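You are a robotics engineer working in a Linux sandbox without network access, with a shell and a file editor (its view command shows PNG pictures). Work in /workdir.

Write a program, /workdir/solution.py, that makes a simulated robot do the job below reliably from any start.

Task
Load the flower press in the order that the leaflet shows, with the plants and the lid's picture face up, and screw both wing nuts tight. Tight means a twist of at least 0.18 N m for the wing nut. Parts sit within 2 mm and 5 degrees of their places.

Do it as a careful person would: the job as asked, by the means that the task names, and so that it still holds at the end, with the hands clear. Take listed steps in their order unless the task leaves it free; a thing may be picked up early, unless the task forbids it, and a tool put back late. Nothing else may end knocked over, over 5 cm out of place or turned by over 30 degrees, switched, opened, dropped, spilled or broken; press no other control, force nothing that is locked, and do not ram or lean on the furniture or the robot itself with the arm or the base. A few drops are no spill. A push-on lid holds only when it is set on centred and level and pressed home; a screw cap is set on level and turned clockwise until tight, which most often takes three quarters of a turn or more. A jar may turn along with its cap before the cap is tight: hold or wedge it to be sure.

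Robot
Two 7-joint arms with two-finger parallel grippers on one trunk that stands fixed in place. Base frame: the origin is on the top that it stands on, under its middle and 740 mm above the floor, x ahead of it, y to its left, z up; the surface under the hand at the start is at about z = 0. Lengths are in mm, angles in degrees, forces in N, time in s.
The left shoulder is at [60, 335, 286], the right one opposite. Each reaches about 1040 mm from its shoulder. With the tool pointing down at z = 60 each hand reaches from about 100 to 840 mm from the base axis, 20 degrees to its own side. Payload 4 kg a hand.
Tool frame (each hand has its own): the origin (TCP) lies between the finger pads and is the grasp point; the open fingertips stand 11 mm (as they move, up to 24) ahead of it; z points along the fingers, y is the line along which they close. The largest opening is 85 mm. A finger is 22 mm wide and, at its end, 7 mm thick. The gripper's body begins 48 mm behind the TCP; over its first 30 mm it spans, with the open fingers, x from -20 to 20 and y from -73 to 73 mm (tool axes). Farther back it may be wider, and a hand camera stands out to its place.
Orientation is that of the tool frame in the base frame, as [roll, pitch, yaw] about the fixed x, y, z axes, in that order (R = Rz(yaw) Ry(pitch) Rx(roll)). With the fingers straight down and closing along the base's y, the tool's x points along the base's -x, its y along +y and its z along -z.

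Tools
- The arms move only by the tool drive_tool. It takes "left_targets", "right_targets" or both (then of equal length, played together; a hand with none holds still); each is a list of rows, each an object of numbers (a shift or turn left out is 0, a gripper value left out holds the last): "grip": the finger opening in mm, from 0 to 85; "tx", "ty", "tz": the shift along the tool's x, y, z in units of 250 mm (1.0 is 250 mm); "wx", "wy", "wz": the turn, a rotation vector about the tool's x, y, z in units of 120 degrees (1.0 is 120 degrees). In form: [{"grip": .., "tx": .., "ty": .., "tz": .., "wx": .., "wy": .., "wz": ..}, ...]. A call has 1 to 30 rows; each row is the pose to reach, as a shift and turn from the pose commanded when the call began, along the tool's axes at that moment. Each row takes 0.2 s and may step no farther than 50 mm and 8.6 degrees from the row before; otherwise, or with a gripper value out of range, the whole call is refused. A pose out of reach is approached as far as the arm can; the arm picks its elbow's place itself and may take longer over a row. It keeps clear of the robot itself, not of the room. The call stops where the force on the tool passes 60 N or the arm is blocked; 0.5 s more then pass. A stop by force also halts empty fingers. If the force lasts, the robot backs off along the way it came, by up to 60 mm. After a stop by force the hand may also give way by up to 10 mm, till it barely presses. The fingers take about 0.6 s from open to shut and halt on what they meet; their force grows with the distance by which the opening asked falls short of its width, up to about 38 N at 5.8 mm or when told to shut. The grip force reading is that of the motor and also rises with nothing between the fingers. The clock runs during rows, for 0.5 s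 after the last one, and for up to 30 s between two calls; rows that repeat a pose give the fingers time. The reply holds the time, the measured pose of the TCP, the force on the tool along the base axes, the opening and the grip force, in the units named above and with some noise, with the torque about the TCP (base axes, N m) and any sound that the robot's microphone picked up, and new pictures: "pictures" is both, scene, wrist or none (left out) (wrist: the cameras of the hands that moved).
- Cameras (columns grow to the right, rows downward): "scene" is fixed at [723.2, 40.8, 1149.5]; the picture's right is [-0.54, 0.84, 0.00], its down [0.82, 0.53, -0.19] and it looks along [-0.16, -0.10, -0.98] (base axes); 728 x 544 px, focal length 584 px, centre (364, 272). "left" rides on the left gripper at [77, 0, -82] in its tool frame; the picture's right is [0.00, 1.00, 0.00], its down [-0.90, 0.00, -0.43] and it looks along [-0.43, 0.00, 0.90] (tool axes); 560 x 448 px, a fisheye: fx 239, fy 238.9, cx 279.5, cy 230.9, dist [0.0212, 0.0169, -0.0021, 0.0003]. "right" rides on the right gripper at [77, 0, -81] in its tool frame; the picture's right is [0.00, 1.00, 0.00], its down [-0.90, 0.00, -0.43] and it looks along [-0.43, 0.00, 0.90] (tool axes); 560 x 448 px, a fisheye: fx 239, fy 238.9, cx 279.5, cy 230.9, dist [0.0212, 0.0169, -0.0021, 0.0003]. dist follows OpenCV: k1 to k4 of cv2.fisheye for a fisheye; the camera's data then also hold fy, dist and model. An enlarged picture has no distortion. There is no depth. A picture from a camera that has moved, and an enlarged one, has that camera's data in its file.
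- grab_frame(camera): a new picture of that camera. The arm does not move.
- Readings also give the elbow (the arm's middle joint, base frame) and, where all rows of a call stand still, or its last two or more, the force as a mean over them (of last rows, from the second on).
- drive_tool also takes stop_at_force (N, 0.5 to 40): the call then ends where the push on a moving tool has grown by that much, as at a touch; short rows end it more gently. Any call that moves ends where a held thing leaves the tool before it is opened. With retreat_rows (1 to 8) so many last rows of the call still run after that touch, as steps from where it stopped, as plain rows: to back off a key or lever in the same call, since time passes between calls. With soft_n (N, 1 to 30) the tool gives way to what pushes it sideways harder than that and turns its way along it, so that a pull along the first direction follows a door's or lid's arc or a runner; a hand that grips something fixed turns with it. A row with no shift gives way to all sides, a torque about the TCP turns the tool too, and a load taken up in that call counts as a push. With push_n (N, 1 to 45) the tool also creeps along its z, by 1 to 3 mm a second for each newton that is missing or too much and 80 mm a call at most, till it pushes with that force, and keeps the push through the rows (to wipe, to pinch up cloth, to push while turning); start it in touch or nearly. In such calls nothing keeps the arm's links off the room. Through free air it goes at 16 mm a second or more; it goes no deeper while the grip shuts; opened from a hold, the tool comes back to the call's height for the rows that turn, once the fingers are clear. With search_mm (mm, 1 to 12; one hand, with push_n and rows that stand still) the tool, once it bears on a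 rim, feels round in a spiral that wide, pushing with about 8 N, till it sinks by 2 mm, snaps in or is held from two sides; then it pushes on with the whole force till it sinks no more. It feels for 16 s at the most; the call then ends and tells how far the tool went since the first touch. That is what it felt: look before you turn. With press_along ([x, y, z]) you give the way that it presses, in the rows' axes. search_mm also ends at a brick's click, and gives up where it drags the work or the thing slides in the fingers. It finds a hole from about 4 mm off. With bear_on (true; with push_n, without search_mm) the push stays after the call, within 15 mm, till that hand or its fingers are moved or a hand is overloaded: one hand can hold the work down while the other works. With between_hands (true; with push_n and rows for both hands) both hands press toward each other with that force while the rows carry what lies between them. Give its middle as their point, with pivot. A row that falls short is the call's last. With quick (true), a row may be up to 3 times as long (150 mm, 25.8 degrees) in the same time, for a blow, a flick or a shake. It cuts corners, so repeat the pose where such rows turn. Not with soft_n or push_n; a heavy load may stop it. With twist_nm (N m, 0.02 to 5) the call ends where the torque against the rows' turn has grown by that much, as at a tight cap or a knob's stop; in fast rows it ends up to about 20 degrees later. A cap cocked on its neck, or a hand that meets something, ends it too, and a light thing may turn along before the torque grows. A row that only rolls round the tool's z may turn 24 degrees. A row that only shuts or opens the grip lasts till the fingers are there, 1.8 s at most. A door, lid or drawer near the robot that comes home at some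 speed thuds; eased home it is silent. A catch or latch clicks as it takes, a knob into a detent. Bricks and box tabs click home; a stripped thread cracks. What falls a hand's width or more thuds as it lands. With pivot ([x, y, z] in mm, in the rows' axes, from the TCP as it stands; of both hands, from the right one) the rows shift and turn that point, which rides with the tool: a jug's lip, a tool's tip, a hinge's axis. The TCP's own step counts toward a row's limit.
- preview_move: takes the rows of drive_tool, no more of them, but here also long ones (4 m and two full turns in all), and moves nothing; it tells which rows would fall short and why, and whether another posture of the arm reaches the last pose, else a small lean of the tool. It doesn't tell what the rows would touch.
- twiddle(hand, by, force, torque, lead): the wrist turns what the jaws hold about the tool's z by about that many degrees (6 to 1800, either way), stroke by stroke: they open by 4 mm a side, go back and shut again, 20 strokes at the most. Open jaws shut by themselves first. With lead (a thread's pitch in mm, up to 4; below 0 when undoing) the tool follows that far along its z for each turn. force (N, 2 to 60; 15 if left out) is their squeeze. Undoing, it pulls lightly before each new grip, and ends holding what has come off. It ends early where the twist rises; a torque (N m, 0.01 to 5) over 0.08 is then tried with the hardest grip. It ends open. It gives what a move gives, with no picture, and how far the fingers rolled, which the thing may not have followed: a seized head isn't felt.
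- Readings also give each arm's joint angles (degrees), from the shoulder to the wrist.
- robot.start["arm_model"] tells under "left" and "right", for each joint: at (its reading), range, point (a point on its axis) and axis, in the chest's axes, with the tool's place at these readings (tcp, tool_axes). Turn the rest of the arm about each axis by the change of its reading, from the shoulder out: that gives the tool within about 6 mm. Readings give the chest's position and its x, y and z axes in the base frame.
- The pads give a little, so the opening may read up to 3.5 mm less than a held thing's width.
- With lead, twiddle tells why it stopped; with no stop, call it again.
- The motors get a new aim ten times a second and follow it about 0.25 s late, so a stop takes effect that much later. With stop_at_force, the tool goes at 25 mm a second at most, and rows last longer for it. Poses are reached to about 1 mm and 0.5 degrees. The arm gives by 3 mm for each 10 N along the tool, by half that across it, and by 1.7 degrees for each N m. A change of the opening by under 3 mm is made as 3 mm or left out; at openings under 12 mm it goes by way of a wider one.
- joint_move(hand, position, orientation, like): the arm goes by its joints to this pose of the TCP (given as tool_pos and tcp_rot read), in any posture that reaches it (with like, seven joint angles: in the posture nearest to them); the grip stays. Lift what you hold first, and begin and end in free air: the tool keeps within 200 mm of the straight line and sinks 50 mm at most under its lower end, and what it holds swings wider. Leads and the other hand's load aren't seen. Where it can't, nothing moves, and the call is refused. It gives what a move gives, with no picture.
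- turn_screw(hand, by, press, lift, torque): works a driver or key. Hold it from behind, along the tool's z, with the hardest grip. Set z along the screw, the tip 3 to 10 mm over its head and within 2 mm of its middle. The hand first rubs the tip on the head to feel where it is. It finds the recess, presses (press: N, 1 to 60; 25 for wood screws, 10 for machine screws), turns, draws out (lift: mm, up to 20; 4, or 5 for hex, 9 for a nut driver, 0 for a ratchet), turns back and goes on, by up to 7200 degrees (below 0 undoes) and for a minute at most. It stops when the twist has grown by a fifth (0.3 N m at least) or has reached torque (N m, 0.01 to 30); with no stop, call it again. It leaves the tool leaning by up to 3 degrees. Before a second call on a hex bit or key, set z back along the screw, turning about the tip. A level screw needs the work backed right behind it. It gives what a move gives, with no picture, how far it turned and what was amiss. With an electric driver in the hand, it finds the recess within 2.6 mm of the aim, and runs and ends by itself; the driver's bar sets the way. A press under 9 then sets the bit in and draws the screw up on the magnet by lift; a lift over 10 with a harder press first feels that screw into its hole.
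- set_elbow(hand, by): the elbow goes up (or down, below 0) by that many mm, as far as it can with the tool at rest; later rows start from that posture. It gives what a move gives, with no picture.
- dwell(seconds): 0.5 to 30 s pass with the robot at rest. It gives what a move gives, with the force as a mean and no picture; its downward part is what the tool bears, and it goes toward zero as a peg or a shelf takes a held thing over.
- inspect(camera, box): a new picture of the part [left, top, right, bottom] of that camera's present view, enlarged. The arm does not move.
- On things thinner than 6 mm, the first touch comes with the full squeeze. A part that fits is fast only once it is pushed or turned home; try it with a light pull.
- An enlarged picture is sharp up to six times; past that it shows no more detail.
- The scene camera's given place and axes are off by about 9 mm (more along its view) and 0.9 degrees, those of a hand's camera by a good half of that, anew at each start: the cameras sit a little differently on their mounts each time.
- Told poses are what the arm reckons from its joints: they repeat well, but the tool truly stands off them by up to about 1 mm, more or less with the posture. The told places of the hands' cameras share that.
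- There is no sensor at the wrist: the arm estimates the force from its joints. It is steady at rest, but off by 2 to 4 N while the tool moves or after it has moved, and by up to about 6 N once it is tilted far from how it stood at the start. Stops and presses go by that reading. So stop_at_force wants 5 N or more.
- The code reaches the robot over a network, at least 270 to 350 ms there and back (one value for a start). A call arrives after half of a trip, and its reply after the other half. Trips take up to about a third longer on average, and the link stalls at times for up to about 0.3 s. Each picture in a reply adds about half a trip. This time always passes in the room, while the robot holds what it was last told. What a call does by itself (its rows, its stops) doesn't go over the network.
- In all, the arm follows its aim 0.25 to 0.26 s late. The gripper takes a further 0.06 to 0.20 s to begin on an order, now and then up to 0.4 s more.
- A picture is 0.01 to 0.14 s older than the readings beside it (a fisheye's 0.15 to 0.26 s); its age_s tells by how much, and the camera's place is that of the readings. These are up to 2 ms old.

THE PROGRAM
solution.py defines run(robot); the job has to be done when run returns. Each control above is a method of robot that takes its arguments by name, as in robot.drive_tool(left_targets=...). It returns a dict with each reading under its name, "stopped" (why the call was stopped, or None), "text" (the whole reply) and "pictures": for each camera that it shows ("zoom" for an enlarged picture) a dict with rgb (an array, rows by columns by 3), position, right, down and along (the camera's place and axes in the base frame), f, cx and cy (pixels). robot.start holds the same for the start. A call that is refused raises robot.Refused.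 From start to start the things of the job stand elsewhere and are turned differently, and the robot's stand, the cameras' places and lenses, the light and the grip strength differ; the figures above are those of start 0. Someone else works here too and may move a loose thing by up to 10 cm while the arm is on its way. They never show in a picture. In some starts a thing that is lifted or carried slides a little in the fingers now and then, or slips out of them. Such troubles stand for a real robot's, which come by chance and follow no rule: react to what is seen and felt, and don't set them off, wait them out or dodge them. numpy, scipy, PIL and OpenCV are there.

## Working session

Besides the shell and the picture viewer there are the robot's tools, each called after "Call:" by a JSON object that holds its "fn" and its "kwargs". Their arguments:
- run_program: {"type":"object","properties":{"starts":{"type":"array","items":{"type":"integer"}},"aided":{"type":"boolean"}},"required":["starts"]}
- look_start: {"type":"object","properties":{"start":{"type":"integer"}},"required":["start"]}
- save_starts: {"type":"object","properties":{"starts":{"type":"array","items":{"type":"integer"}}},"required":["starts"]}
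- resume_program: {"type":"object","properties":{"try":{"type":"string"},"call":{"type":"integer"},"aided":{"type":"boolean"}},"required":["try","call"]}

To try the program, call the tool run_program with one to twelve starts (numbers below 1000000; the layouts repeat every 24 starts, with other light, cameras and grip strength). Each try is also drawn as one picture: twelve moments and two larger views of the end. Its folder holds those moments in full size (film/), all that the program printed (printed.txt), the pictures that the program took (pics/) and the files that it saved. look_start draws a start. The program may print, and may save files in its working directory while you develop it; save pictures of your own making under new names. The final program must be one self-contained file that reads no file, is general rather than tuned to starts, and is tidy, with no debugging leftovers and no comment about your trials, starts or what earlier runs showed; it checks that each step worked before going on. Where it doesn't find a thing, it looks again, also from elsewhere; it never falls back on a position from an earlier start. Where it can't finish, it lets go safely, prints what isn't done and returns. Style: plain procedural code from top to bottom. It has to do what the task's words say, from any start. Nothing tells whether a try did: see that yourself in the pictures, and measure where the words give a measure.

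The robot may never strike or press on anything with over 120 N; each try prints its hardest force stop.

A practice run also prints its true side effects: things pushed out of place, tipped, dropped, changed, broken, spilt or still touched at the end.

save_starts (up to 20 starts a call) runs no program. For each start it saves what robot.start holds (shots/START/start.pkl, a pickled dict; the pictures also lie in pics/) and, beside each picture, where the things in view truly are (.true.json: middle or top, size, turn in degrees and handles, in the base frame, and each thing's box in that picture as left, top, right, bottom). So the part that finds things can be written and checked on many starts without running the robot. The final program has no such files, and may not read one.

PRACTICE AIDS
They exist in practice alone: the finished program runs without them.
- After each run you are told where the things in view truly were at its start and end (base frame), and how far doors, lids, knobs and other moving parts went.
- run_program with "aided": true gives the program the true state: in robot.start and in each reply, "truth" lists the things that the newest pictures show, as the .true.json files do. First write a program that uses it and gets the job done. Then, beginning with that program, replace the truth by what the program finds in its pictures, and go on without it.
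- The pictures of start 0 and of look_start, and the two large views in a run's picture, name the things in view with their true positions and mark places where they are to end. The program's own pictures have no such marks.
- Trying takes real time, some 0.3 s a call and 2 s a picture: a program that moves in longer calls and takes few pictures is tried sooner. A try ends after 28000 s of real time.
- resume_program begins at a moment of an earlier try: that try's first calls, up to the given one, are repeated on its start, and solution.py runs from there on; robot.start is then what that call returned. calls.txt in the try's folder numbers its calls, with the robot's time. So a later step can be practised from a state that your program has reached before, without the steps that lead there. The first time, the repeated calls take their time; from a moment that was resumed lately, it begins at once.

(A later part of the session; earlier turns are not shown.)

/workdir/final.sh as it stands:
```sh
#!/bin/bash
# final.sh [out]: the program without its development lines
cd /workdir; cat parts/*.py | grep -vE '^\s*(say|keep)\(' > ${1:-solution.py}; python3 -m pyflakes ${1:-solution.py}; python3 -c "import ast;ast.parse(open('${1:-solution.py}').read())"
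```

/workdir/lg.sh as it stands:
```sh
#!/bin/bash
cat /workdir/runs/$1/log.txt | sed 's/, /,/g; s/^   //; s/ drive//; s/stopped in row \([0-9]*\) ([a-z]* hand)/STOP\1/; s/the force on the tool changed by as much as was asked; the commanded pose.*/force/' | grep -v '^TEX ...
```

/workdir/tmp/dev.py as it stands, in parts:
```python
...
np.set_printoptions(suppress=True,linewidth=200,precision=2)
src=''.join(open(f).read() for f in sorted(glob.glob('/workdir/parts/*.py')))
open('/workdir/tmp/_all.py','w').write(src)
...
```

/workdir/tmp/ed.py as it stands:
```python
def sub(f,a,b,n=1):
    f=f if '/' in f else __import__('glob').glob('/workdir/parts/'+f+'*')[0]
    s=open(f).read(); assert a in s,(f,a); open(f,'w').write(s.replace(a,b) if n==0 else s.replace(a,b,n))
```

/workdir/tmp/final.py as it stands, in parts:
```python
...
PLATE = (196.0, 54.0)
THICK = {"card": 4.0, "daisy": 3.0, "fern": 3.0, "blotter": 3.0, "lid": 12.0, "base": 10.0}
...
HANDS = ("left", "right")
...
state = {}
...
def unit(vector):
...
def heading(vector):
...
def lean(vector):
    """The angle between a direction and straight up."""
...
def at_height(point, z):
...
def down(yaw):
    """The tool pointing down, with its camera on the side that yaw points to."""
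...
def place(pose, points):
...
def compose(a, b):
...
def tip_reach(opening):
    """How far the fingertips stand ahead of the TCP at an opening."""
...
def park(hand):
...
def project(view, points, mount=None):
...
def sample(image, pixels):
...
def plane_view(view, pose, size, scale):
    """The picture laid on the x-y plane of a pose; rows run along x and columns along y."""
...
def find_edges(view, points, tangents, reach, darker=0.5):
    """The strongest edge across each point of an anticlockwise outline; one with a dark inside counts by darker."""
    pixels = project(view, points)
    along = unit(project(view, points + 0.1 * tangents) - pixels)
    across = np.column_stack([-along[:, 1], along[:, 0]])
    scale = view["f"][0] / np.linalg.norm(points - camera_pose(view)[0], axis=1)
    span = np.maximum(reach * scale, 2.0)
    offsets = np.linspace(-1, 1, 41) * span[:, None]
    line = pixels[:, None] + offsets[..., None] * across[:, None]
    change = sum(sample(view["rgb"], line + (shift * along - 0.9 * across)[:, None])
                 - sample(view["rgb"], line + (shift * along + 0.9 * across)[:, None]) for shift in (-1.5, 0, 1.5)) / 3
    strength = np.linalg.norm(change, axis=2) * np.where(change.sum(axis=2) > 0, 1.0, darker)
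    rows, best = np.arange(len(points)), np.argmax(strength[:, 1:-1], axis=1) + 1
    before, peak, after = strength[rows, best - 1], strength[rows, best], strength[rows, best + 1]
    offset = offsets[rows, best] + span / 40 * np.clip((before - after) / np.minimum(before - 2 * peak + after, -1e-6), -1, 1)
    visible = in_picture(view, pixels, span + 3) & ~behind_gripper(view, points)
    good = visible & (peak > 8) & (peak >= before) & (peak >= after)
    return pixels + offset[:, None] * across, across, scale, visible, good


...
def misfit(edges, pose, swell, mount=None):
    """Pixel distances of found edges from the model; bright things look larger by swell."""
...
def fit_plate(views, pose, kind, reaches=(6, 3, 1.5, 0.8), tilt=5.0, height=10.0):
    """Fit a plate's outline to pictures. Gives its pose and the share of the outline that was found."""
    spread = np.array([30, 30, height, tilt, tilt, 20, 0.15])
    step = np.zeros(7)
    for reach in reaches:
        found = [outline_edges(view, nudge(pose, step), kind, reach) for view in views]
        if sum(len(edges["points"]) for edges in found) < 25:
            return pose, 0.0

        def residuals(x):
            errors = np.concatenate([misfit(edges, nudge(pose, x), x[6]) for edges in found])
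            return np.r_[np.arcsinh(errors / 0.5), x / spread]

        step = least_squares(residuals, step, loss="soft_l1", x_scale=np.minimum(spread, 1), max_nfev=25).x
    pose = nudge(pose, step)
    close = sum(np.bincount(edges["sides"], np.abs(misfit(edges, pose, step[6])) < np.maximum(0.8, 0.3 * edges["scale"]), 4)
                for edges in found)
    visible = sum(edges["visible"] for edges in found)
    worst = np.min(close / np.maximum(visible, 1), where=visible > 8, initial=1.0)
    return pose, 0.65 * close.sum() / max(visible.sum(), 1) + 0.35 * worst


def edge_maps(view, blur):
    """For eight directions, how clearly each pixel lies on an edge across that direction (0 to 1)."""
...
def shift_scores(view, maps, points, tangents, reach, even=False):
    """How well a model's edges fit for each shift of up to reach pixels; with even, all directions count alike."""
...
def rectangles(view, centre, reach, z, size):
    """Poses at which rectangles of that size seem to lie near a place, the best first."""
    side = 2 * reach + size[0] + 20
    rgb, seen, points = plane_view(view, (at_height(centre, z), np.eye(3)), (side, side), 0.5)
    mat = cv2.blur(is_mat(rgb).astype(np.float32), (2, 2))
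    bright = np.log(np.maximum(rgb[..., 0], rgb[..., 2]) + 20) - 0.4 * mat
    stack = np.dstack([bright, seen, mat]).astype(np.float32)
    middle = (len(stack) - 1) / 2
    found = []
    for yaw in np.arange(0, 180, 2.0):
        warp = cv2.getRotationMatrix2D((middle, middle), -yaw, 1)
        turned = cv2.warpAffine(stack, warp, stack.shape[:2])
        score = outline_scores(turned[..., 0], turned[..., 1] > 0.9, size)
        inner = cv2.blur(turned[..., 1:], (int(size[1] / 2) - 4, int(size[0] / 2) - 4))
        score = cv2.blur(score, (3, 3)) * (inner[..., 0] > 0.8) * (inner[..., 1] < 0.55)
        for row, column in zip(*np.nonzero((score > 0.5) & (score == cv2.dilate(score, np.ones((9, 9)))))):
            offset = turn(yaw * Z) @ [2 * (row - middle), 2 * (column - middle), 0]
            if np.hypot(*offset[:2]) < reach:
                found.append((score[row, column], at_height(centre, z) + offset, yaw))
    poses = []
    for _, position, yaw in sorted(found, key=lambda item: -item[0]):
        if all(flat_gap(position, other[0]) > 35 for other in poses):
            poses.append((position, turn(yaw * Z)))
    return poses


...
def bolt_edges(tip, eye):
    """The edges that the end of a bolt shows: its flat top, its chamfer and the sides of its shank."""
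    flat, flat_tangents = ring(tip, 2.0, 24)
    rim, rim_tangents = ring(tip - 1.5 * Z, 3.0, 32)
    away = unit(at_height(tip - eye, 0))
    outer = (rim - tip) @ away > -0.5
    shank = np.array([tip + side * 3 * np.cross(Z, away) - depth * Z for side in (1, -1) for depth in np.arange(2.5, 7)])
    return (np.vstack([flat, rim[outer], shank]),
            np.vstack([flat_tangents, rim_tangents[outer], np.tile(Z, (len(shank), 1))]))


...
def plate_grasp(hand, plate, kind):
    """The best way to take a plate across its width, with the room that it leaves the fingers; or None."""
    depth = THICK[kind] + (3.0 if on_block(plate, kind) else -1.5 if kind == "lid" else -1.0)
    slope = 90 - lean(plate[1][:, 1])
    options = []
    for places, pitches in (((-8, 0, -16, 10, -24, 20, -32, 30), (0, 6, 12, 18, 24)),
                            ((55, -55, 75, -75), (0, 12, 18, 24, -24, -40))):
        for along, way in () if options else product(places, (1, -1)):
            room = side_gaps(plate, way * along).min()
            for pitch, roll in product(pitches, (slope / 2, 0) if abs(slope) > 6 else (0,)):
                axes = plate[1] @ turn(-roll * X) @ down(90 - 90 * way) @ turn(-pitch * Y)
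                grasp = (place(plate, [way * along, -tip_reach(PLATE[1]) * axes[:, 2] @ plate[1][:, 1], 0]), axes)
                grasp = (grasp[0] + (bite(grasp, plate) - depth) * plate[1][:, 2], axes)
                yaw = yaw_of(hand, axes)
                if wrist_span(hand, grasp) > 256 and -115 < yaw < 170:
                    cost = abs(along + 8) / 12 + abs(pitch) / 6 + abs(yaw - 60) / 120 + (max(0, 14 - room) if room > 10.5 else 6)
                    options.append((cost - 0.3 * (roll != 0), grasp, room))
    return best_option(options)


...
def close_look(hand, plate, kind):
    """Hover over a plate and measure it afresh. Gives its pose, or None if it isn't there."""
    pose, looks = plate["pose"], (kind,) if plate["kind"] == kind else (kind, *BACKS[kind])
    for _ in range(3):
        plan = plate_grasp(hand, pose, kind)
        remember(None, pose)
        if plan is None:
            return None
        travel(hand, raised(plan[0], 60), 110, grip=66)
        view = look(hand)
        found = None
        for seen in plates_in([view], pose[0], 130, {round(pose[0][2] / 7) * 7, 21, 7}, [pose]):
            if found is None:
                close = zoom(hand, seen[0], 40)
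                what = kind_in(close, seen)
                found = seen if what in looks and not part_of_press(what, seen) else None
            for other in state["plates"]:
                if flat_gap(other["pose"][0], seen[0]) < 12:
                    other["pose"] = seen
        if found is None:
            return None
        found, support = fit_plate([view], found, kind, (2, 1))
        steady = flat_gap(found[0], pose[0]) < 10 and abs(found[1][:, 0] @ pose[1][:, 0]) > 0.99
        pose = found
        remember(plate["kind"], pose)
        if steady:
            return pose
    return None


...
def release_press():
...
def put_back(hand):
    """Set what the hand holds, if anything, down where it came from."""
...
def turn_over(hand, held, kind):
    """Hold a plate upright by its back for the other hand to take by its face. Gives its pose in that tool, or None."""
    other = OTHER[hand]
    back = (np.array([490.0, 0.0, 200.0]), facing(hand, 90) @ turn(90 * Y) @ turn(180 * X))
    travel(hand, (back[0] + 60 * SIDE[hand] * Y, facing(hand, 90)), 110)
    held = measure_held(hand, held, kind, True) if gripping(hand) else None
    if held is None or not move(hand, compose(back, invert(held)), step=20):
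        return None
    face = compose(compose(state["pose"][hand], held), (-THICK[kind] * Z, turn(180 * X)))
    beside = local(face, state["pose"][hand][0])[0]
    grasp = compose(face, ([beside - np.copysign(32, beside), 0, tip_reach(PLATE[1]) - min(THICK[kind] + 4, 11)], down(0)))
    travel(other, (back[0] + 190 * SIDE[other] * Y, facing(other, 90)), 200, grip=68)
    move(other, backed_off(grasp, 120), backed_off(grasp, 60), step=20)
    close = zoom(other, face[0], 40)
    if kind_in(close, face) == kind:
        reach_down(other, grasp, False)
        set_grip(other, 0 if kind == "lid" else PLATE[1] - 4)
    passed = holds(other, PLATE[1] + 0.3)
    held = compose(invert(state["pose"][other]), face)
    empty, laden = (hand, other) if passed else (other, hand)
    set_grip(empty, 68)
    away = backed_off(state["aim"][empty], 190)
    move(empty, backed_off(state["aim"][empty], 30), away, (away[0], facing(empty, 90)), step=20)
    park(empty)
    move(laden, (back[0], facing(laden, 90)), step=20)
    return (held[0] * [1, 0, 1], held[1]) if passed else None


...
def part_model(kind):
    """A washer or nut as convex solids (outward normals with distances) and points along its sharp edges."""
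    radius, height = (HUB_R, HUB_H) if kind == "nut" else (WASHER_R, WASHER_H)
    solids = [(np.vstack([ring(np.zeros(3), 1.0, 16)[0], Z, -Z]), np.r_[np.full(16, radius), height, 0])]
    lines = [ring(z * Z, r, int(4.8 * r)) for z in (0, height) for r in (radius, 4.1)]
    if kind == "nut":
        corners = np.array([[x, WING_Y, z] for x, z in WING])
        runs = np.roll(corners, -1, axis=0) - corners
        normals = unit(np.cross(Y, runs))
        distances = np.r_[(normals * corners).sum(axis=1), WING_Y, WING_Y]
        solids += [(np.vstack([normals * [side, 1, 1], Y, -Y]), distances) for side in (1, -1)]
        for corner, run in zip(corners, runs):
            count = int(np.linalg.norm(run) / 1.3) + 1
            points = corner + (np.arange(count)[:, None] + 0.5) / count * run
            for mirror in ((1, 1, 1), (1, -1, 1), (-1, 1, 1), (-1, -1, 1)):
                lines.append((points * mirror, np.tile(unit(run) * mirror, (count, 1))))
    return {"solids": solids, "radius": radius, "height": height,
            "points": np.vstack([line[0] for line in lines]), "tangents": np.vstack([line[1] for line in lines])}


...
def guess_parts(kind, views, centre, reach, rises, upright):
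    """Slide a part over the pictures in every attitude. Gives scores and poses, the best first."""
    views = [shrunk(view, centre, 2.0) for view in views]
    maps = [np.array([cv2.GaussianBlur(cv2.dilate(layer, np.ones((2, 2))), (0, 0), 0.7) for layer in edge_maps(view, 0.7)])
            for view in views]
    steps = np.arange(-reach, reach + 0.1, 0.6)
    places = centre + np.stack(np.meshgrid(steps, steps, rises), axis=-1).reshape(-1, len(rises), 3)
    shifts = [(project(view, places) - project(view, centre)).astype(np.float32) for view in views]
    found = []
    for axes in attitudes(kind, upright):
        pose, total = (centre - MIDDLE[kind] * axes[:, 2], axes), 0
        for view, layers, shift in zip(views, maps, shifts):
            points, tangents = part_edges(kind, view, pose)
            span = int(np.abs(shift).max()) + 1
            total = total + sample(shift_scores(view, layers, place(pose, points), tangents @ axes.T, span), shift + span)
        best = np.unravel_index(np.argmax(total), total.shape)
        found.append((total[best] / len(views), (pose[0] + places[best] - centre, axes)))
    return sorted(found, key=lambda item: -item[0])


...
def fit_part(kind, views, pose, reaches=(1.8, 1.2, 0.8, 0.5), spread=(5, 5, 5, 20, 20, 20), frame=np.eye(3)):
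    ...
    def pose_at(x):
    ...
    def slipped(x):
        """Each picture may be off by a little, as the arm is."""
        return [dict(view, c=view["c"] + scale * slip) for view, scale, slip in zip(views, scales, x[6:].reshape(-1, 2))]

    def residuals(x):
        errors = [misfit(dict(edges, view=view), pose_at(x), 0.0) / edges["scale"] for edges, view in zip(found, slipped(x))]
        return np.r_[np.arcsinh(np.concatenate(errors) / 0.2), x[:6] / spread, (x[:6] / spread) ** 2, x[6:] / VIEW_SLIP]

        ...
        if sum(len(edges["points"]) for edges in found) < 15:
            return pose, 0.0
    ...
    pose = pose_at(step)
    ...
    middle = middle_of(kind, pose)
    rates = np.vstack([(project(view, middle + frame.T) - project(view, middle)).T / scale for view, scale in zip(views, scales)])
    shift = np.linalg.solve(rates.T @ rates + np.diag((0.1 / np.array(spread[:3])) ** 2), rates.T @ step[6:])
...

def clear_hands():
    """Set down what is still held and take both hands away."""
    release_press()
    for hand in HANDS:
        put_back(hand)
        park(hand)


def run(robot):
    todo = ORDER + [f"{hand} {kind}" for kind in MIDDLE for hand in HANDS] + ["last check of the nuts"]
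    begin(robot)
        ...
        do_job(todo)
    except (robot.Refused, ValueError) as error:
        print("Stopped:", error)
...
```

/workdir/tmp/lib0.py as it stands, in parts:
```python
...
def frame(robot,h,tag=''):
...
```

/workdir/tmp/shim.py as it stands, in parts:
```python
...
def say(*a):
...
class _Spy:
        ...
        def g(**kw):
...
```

View /workdir/tmp/m.png

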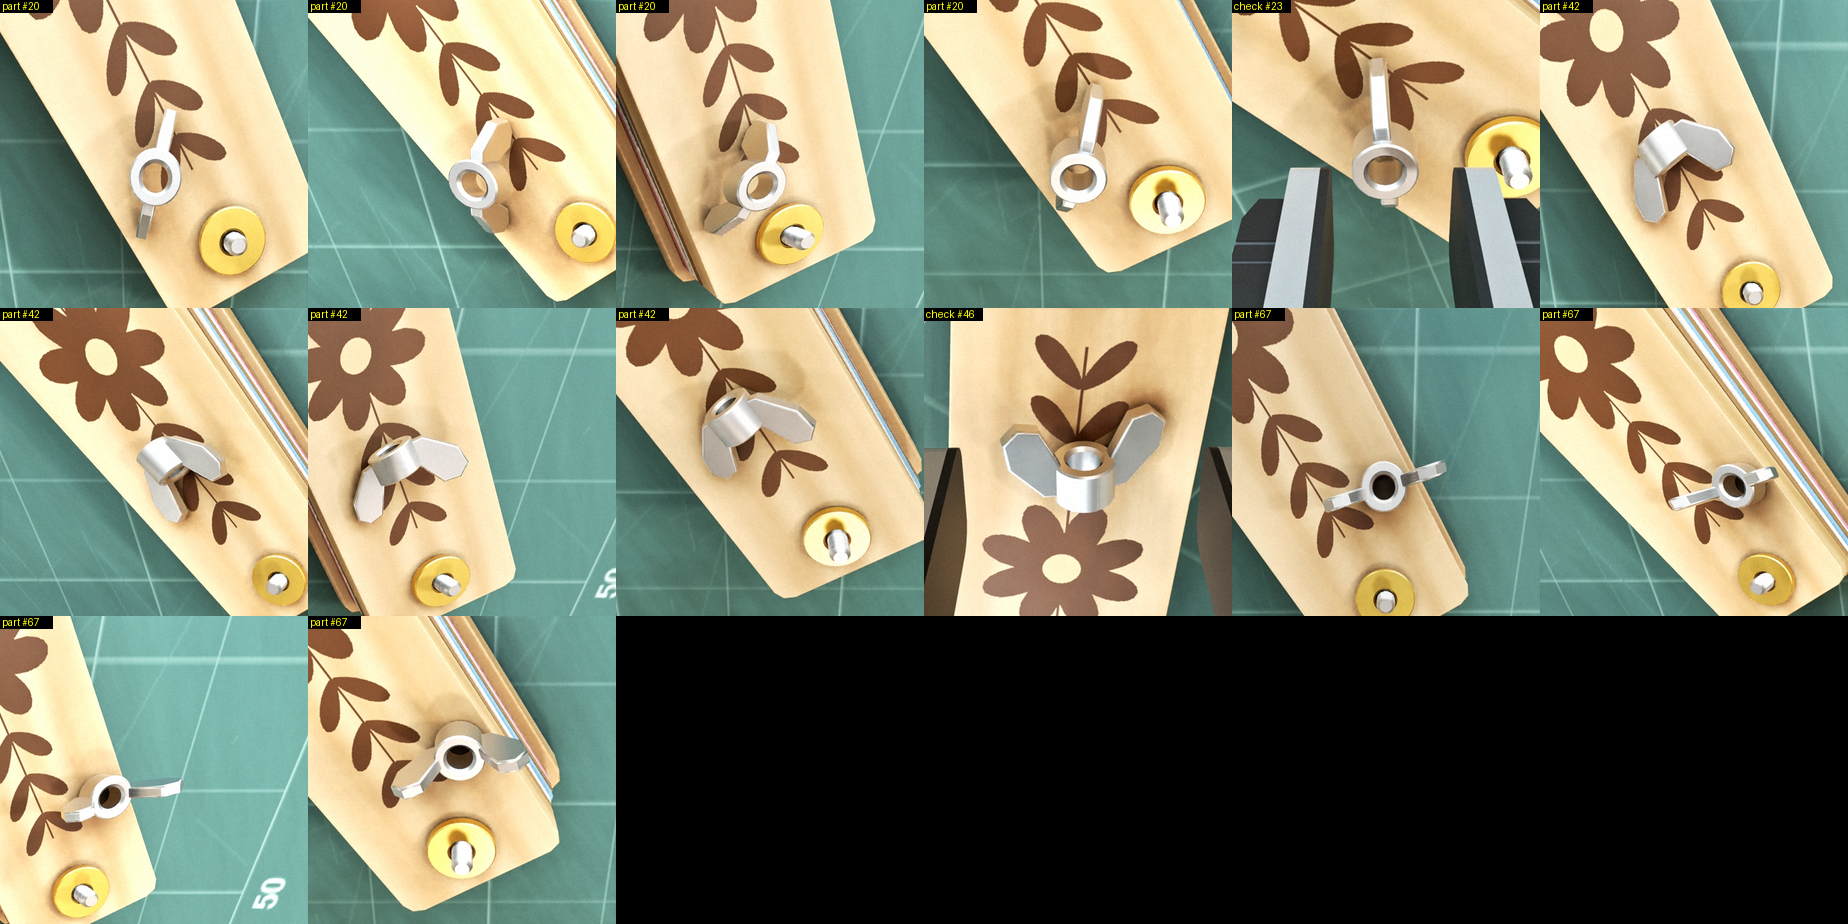

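```bash
cd /workdir; ./final.sh tmp/final.py; cat > tmp/lint.py <<'E'
import ast,sys,re
src=open(sys.argv[1]).read(); t=ast.parse(src); L=src.split('\n')
allloads={n.id for n in ast.walk(t) if isinstance(n,ast.Name) and isinstance(n.ctx,ast.Load)}
for f in t.body:
    if isinstance(f,ast.FunctionDef):
        st={n.id for n in ast.walk(f) if isinstance(n,ast.Name) and isinstance(n.ctx,ast.Store)}|{a.arg for a in f.args.args}
        ld={n.id for n in ast.walk(f) if isinstance(n,ast.Name) and isinstance(n.ctx,ast.Load)}
        if st-ld-{'_'}: print('unused',f.name,st-ld-{'_'})
        if f.name not in allloads: print('never called',f.name)
        sh=st&{g.name for g in t.body if isinstance(g,ast.FunctionDef)}
        if sh: print('shadows',f.name,sh)
    if isinstance(f,ast.Assign):
        for n in ast.walk(f):
            if isinstance(n,ast.Name) and isinstance(n.ctx,ast.Store) and n.id not in allloads: print('const',n.id)
for i,l in enumerate(L):
    if len(l)>120: print(i+1,len(l),l.strip()[:60])
    if l.startswith(('def ','# ---')) and i>2 and not(L[i-1]=='' and (L[i-2]=='' or L[i-2].startswith('#'))): print('blank',i+1,l[:50])
    if l=='' and i>2 and L[i-1]=='' and L[i-2]=='': print('3blank',i+1)
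print(sorted(set(re.findall(r'state(?:\[|\.get\(|\.pop\()"([^"]+)"',src))))
E
python3 tmp/lint.py tmp/final.py
```

```text
unused rectangles {'points'}
unused close_look {'support'}
shadows part_model {'run'}
386 126 offset = offsets[rows, best] + span / 40 * np.clip((before -
435 124 close = sum(np.bincount(edges["sides"], np.abs(misfit(edges,
blank 630 # ------------------------------------------------
728 121 shank = np.array([tip + side * 3 * np.cross(Z, away) - depth
867 129 cost = abs(along + 8) / 12 + abs(pitch) / 6 + abs(yaw - 60) 
1075 123 grasp = compose(face, ([beside - np.copysign(32, beside), 0,
blank 1204 # ------------------------------------------------
1272 123 maps = [np.array([cv2.GaussianBlur(cv2.dilate(layer, np.ones
1283 122 total = total + sample(shift_scores(view, layers, place(pose
1311 121 return [dict(view, c=view["c"] + scale * slip) for view, sca
1314 125 errors = [misfit(dict(edges, view=view), pose_at(x), 0.0) / 
1330 130 rates = np.vstack([(project(view, middle + frame.T) - projec
blank 1758 # ------------------------------------------------
['aim', 'busy', 'fitted', 'holding', 'joints', 'lens', 'missed', 'models', 'moment', 'mount', 'plates', 'pose', 'press', 'refusals', 'robot', 'seat', 'shifted', 'squeeze', 'stack', 'taken from', 'tip', 'width']
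python3.13: No module named pyflakes
```

```bash
cd /workdir/tmp; python3 - <<'E'
from ed import sub
import glob
sub('50','''    rgb, seen, points = plane_view(view, (at_height(centre, z), np.eye(3)), (side, side), 0.5)''','''    rgb, seen, _ = plane_view(view, (at_height(centre, z), np.eye(3)), (side, side), 0.5)''')
sub('70','''        found, support = fit_plate([view], found, kind, (2, 1))
        say("close", kind, found[0], heading(found[1][:, 0]), lean(found[1][:, 2]), support)''','''        found, _ = fit_plate([view], found, kind, (2, 1))
        say("close", kind, found[0], heading(found[1][:, 0]), lean(found[1][:, 2]), _)''')
sub('72','''        runs = np.roll(corners, -1, axis=0) - corners
        normals = unit(np.cross(Y, runs))''','''        edges = np.roll(corners, -1, axis=0) - corners
        normals = unit(np.cross(Y, edges))''')
sub('72','''        for corner, run in zip(corners, runs):
            count = int(np.linalg.norm(run) / 1.3) + 1
            points = corner + (np.arange(count)[:, None] + 0.5) / count * run''','''        for corner, edge in zip(corners, edges):
            count = int(np.linalg.norm(edge) / 1.3) + 1
            points = corner + (np.arange(count)[:, None] + 0.5) / count * edge''')
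sub('72','np.tile(unit(run) * mirror','np.tile(unit(edge) * mirror')
sub('45','''    offset = offsets[rows, best] + span / 40 * np.clip((before - after) / np.minimum(before - 2 * peak + after, -1e-6), -1, 1)
''','''    fraction = np.clip((before - after) / np.minimum(before - 2 * peak + after, -1e-6), -1, 1)
    offset = offsets[rows, best] + span / 40 * fraction
''')
sub('45','''    close = sum(np.bincount(edges["sides"], np.abs(misfit(edges, pose, step[6])) < np.maximum(0.8, 0.3 * edges["scale"]), 4)
                for edges in found)
''','''    fitting = [np.abs(misfit(edges, pose, step[6])) < np.maximum(0.8, 0.3 * edges["scale"]) for edges in found]
    close = sum(np.bincount(edges["sides"], fits, 4) for edges, fits in zip(found, fitting))
''')
sub('65','''    shank = np.array([tip + side * 3 * np.cross(Z, away) - depth * Z for side in (1, -1) for depth in np.arange(2.5, 7)])''','''    shank = np.array([tip + side * np.cross(Z, away) - depth * Z for side in (3, -3) for depth in np.arange(2.5, 7)])''')
sub('70','''                    cost = abs(along + 8) / 12 + abs(pitch) / 6 + abs(yaw - 60) / 120 + (max(0, 14 - room) if room > 10.5 else 6)
                    options.append((cost - 0.3 * (roll != 0), grasp, room))''','''                    cost = abs(along + 8) / 12 + abs(pitch) / 6 + abs(yaw - 60) / 120 - 0.3 * (roll != 0)
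                    options.append((cost + (max(0, 14 - room) if room > 10.5 else 6), grasp, room))''')
sub('70','''    grasp = compose(face, ([beside - np.copysign(32, beside), 0, tip_reach(PLATE[1]) - min(THICK[kind] + 4, 11)], down(0)))
''','''    depth = min(THICK[kind] + 4, 11)
    grasp = compose(face, ([beside - np.copysign(32, beside), 0, tip_reach(PLATE[1]) - depth], down(0)))
''')
sub('72','''    maps = [np.array([cv2.GaussianBlur(cv2.dilate(layer, np.ones((2, 2))), (0, 0), 0.7) for layer in edge_maps(view, 0.7)])
            for view in views]''','''    maps = [np.array([cv2.GaussianBlur(cv2.dilate(layer, np.ones((2, 2))), (0, 0), 0.7)
                      for layer in edge_maps(view, 0.7)]) for view in views]''')
sub('72','''            total = total + sample(shift_scores(view, layers, place(pose, points), tangents @ axes.T, span), shift + span)
''','''            scores = shift_scores(view, layers, place(pose, points), tangents @ axes.T, span)
            total = total + sample(scores, shift + span)
''')
sub('72','''        return [dict(view, c=view["c"] + scale * slip) for view, scale, slip in zip(views, scales, x[6:].reshape(-1, 2))]''','''        slips = x[6:].reshape(-1, 2)
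        return [dict(view, c=view["c"] + scale * slip) for view, scale, slip in zip(views, scales, slips)]''')
sub('72','''        errors = [misfit(dict(edges, view=view), pose_at(x), 0.0) / edges["scale"] for edges, view in zip(found, slipped(x))]''','''        errors = [misfit(dict(edges, view=view), pose_at(x), 0.0) / edges["scale"]
                  for edges, view in zip(found, slipped(x))]''')
sub('72','''    rates = np.vstack([(project(view, middle + frame.T) - project(view, middle)).T / scale for view, scale in zip(views, scales)])''','''    # What the slips of the pictures have in common is a shift of the part.
    rates = np.vstack([(project(view, middle + frame.T) - project(view, middle)).T / scale
                       for view, scale in zip(views, scales)])''')
for f in sorted(glob.glob('/workdir/parts/*.py')):
    s=open(f).read().strip('\n')+'\n'
    open(f,'w').write(s if '10_head' in f else '\n\n'+s)
sub('90','''def clear_hands():
    """Set down what is still held and take both hands away."""
    release_press()
    for hand in HANDS:
        put_back(hand)
        park(hand)
''','''def clear_hands():
    """Set down what is still held and take both hands away."""
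    for hand in HANDS:
        try:
            release_press()
            put_back(hand)
            park(hand)
        except state["robot"].Refused as error:
            print(f"The {hand} hand could not be taken away: {error}")
''')
sub('90','(robot.Refused, ValueError)','(robot.Refused, ValueError, cv2.error)')
E
cd ..; sed -i 's/ python3 -m pyflakes ${1:-solution.py};/ python3 tmp\/lint.py ${1:-solution.py};/' final.sh; ./final.sh tmp/final.py; wc -l tmp/final.py; grep -n '#' tmp/final.py | grep -v -- '-----'
```

```text
never called run
['aim', 'busy', 'fitted', 'holding', 'joints', 'lens', 'missed', 'models', 'moment', 'mount', 'plates', 'pose', 'press', 'refusals', 'robot', 'seat', 'shifted', 'squeeze', 'stack', 'taken from', 'tip', 'width']
1995 tmp/final.py
13:# The parts of the kit.
29:# Shifts along and across the press and turns, tried one after another when a plate doesn't go over the bolts.
33:# Twists in N m: a turn ends at the first, and the nut counts as tight over the second (the task asks for 0.18).
36:# The hands.
46:# What the program knows while it runs.
217:    # With the wrist straight or bent back, this would swing the wrist over.
516:    # Sunlight washes the picture out, and only a change of its blue is left of an edge.
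549:    # The print is narrower than this disc, and a shadow is wider.
561:    # In the sun little but their yellow hearts is left of the daisies.
597:            # The edge of a shadow can draw the wider search away.
820:    # The press stands tall, so it has to leave room for the fingers' links too.
1209:# Their frames have the origin in the middle of the foot and z along the hole; a nut's x runs along its wings.
1337:    # What the slips of the pictures have in common is a shift of the part.
1508:        # The part has sprung out, and the fingers may have shut on a bolt or a peg instead.
1581:    # Where glare hides the tip from here, the sighting from straight above stands.
1723:            # A nut that is upside down is set down aslant, so that it topples onto its side.
1778:        # This view shows the long sides well and the ends badly, so the place along the press is kept.
```

```bash
cd /workdir && ./mk.sh && wc -l solution.py && ls parts runs | tail -40 && cat mk.sh final.sh sm.sh
```

```text
2097 solution.py
032_start100
032_start101
032_start102
032_start103
032_start104
032_start105
032_start106
032_start107
032_start108
032_start109
032_start110
032_start18
033_start101
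034_start101
034_start110
034_start111
034_start112
034_start113
034_start114
034_start115
034_start116
034_start117
034_start118
034_start119
034_start120
036_start118
040_start110
040_start118
040_start120
040_start121
040_start122
040_start123
040_start212
040_start218
040_start237
040_start258
040_start272
040_start279
041_start118
042_start110
#!/bin/bash
# mk.sh [experiment.py]: dev build
cd /workdir; cat parts/*.py $1 tmp/shim.py > solution.py; python3 -m pyflakes solution.py 2>/dev/null | head; python3 -c "import ast;ast.parse(open('solution.py').read())"
#!/bin/bash
# final.sh [out]: the program without its development lines
cd /workdir; cat parts/*.py | grep -vE '^\s*(say|keep)\(' > ${1:-solution.py}; python3 tmp/lint.py ${1:-solution.py}; python3 -c "import ast;ast.parse(open('${1:-solution.py}').read())"
#!/bin/bash
# sm.sh NNN [regex]: say-lines only
./lg.sh $1 400 | grep -v '^#' | grep -E "${2:-.}" | sed 's/  */ /g; s/\[ /[/g; s/ \]/]/g' | cut -c1-${3:-130}
```

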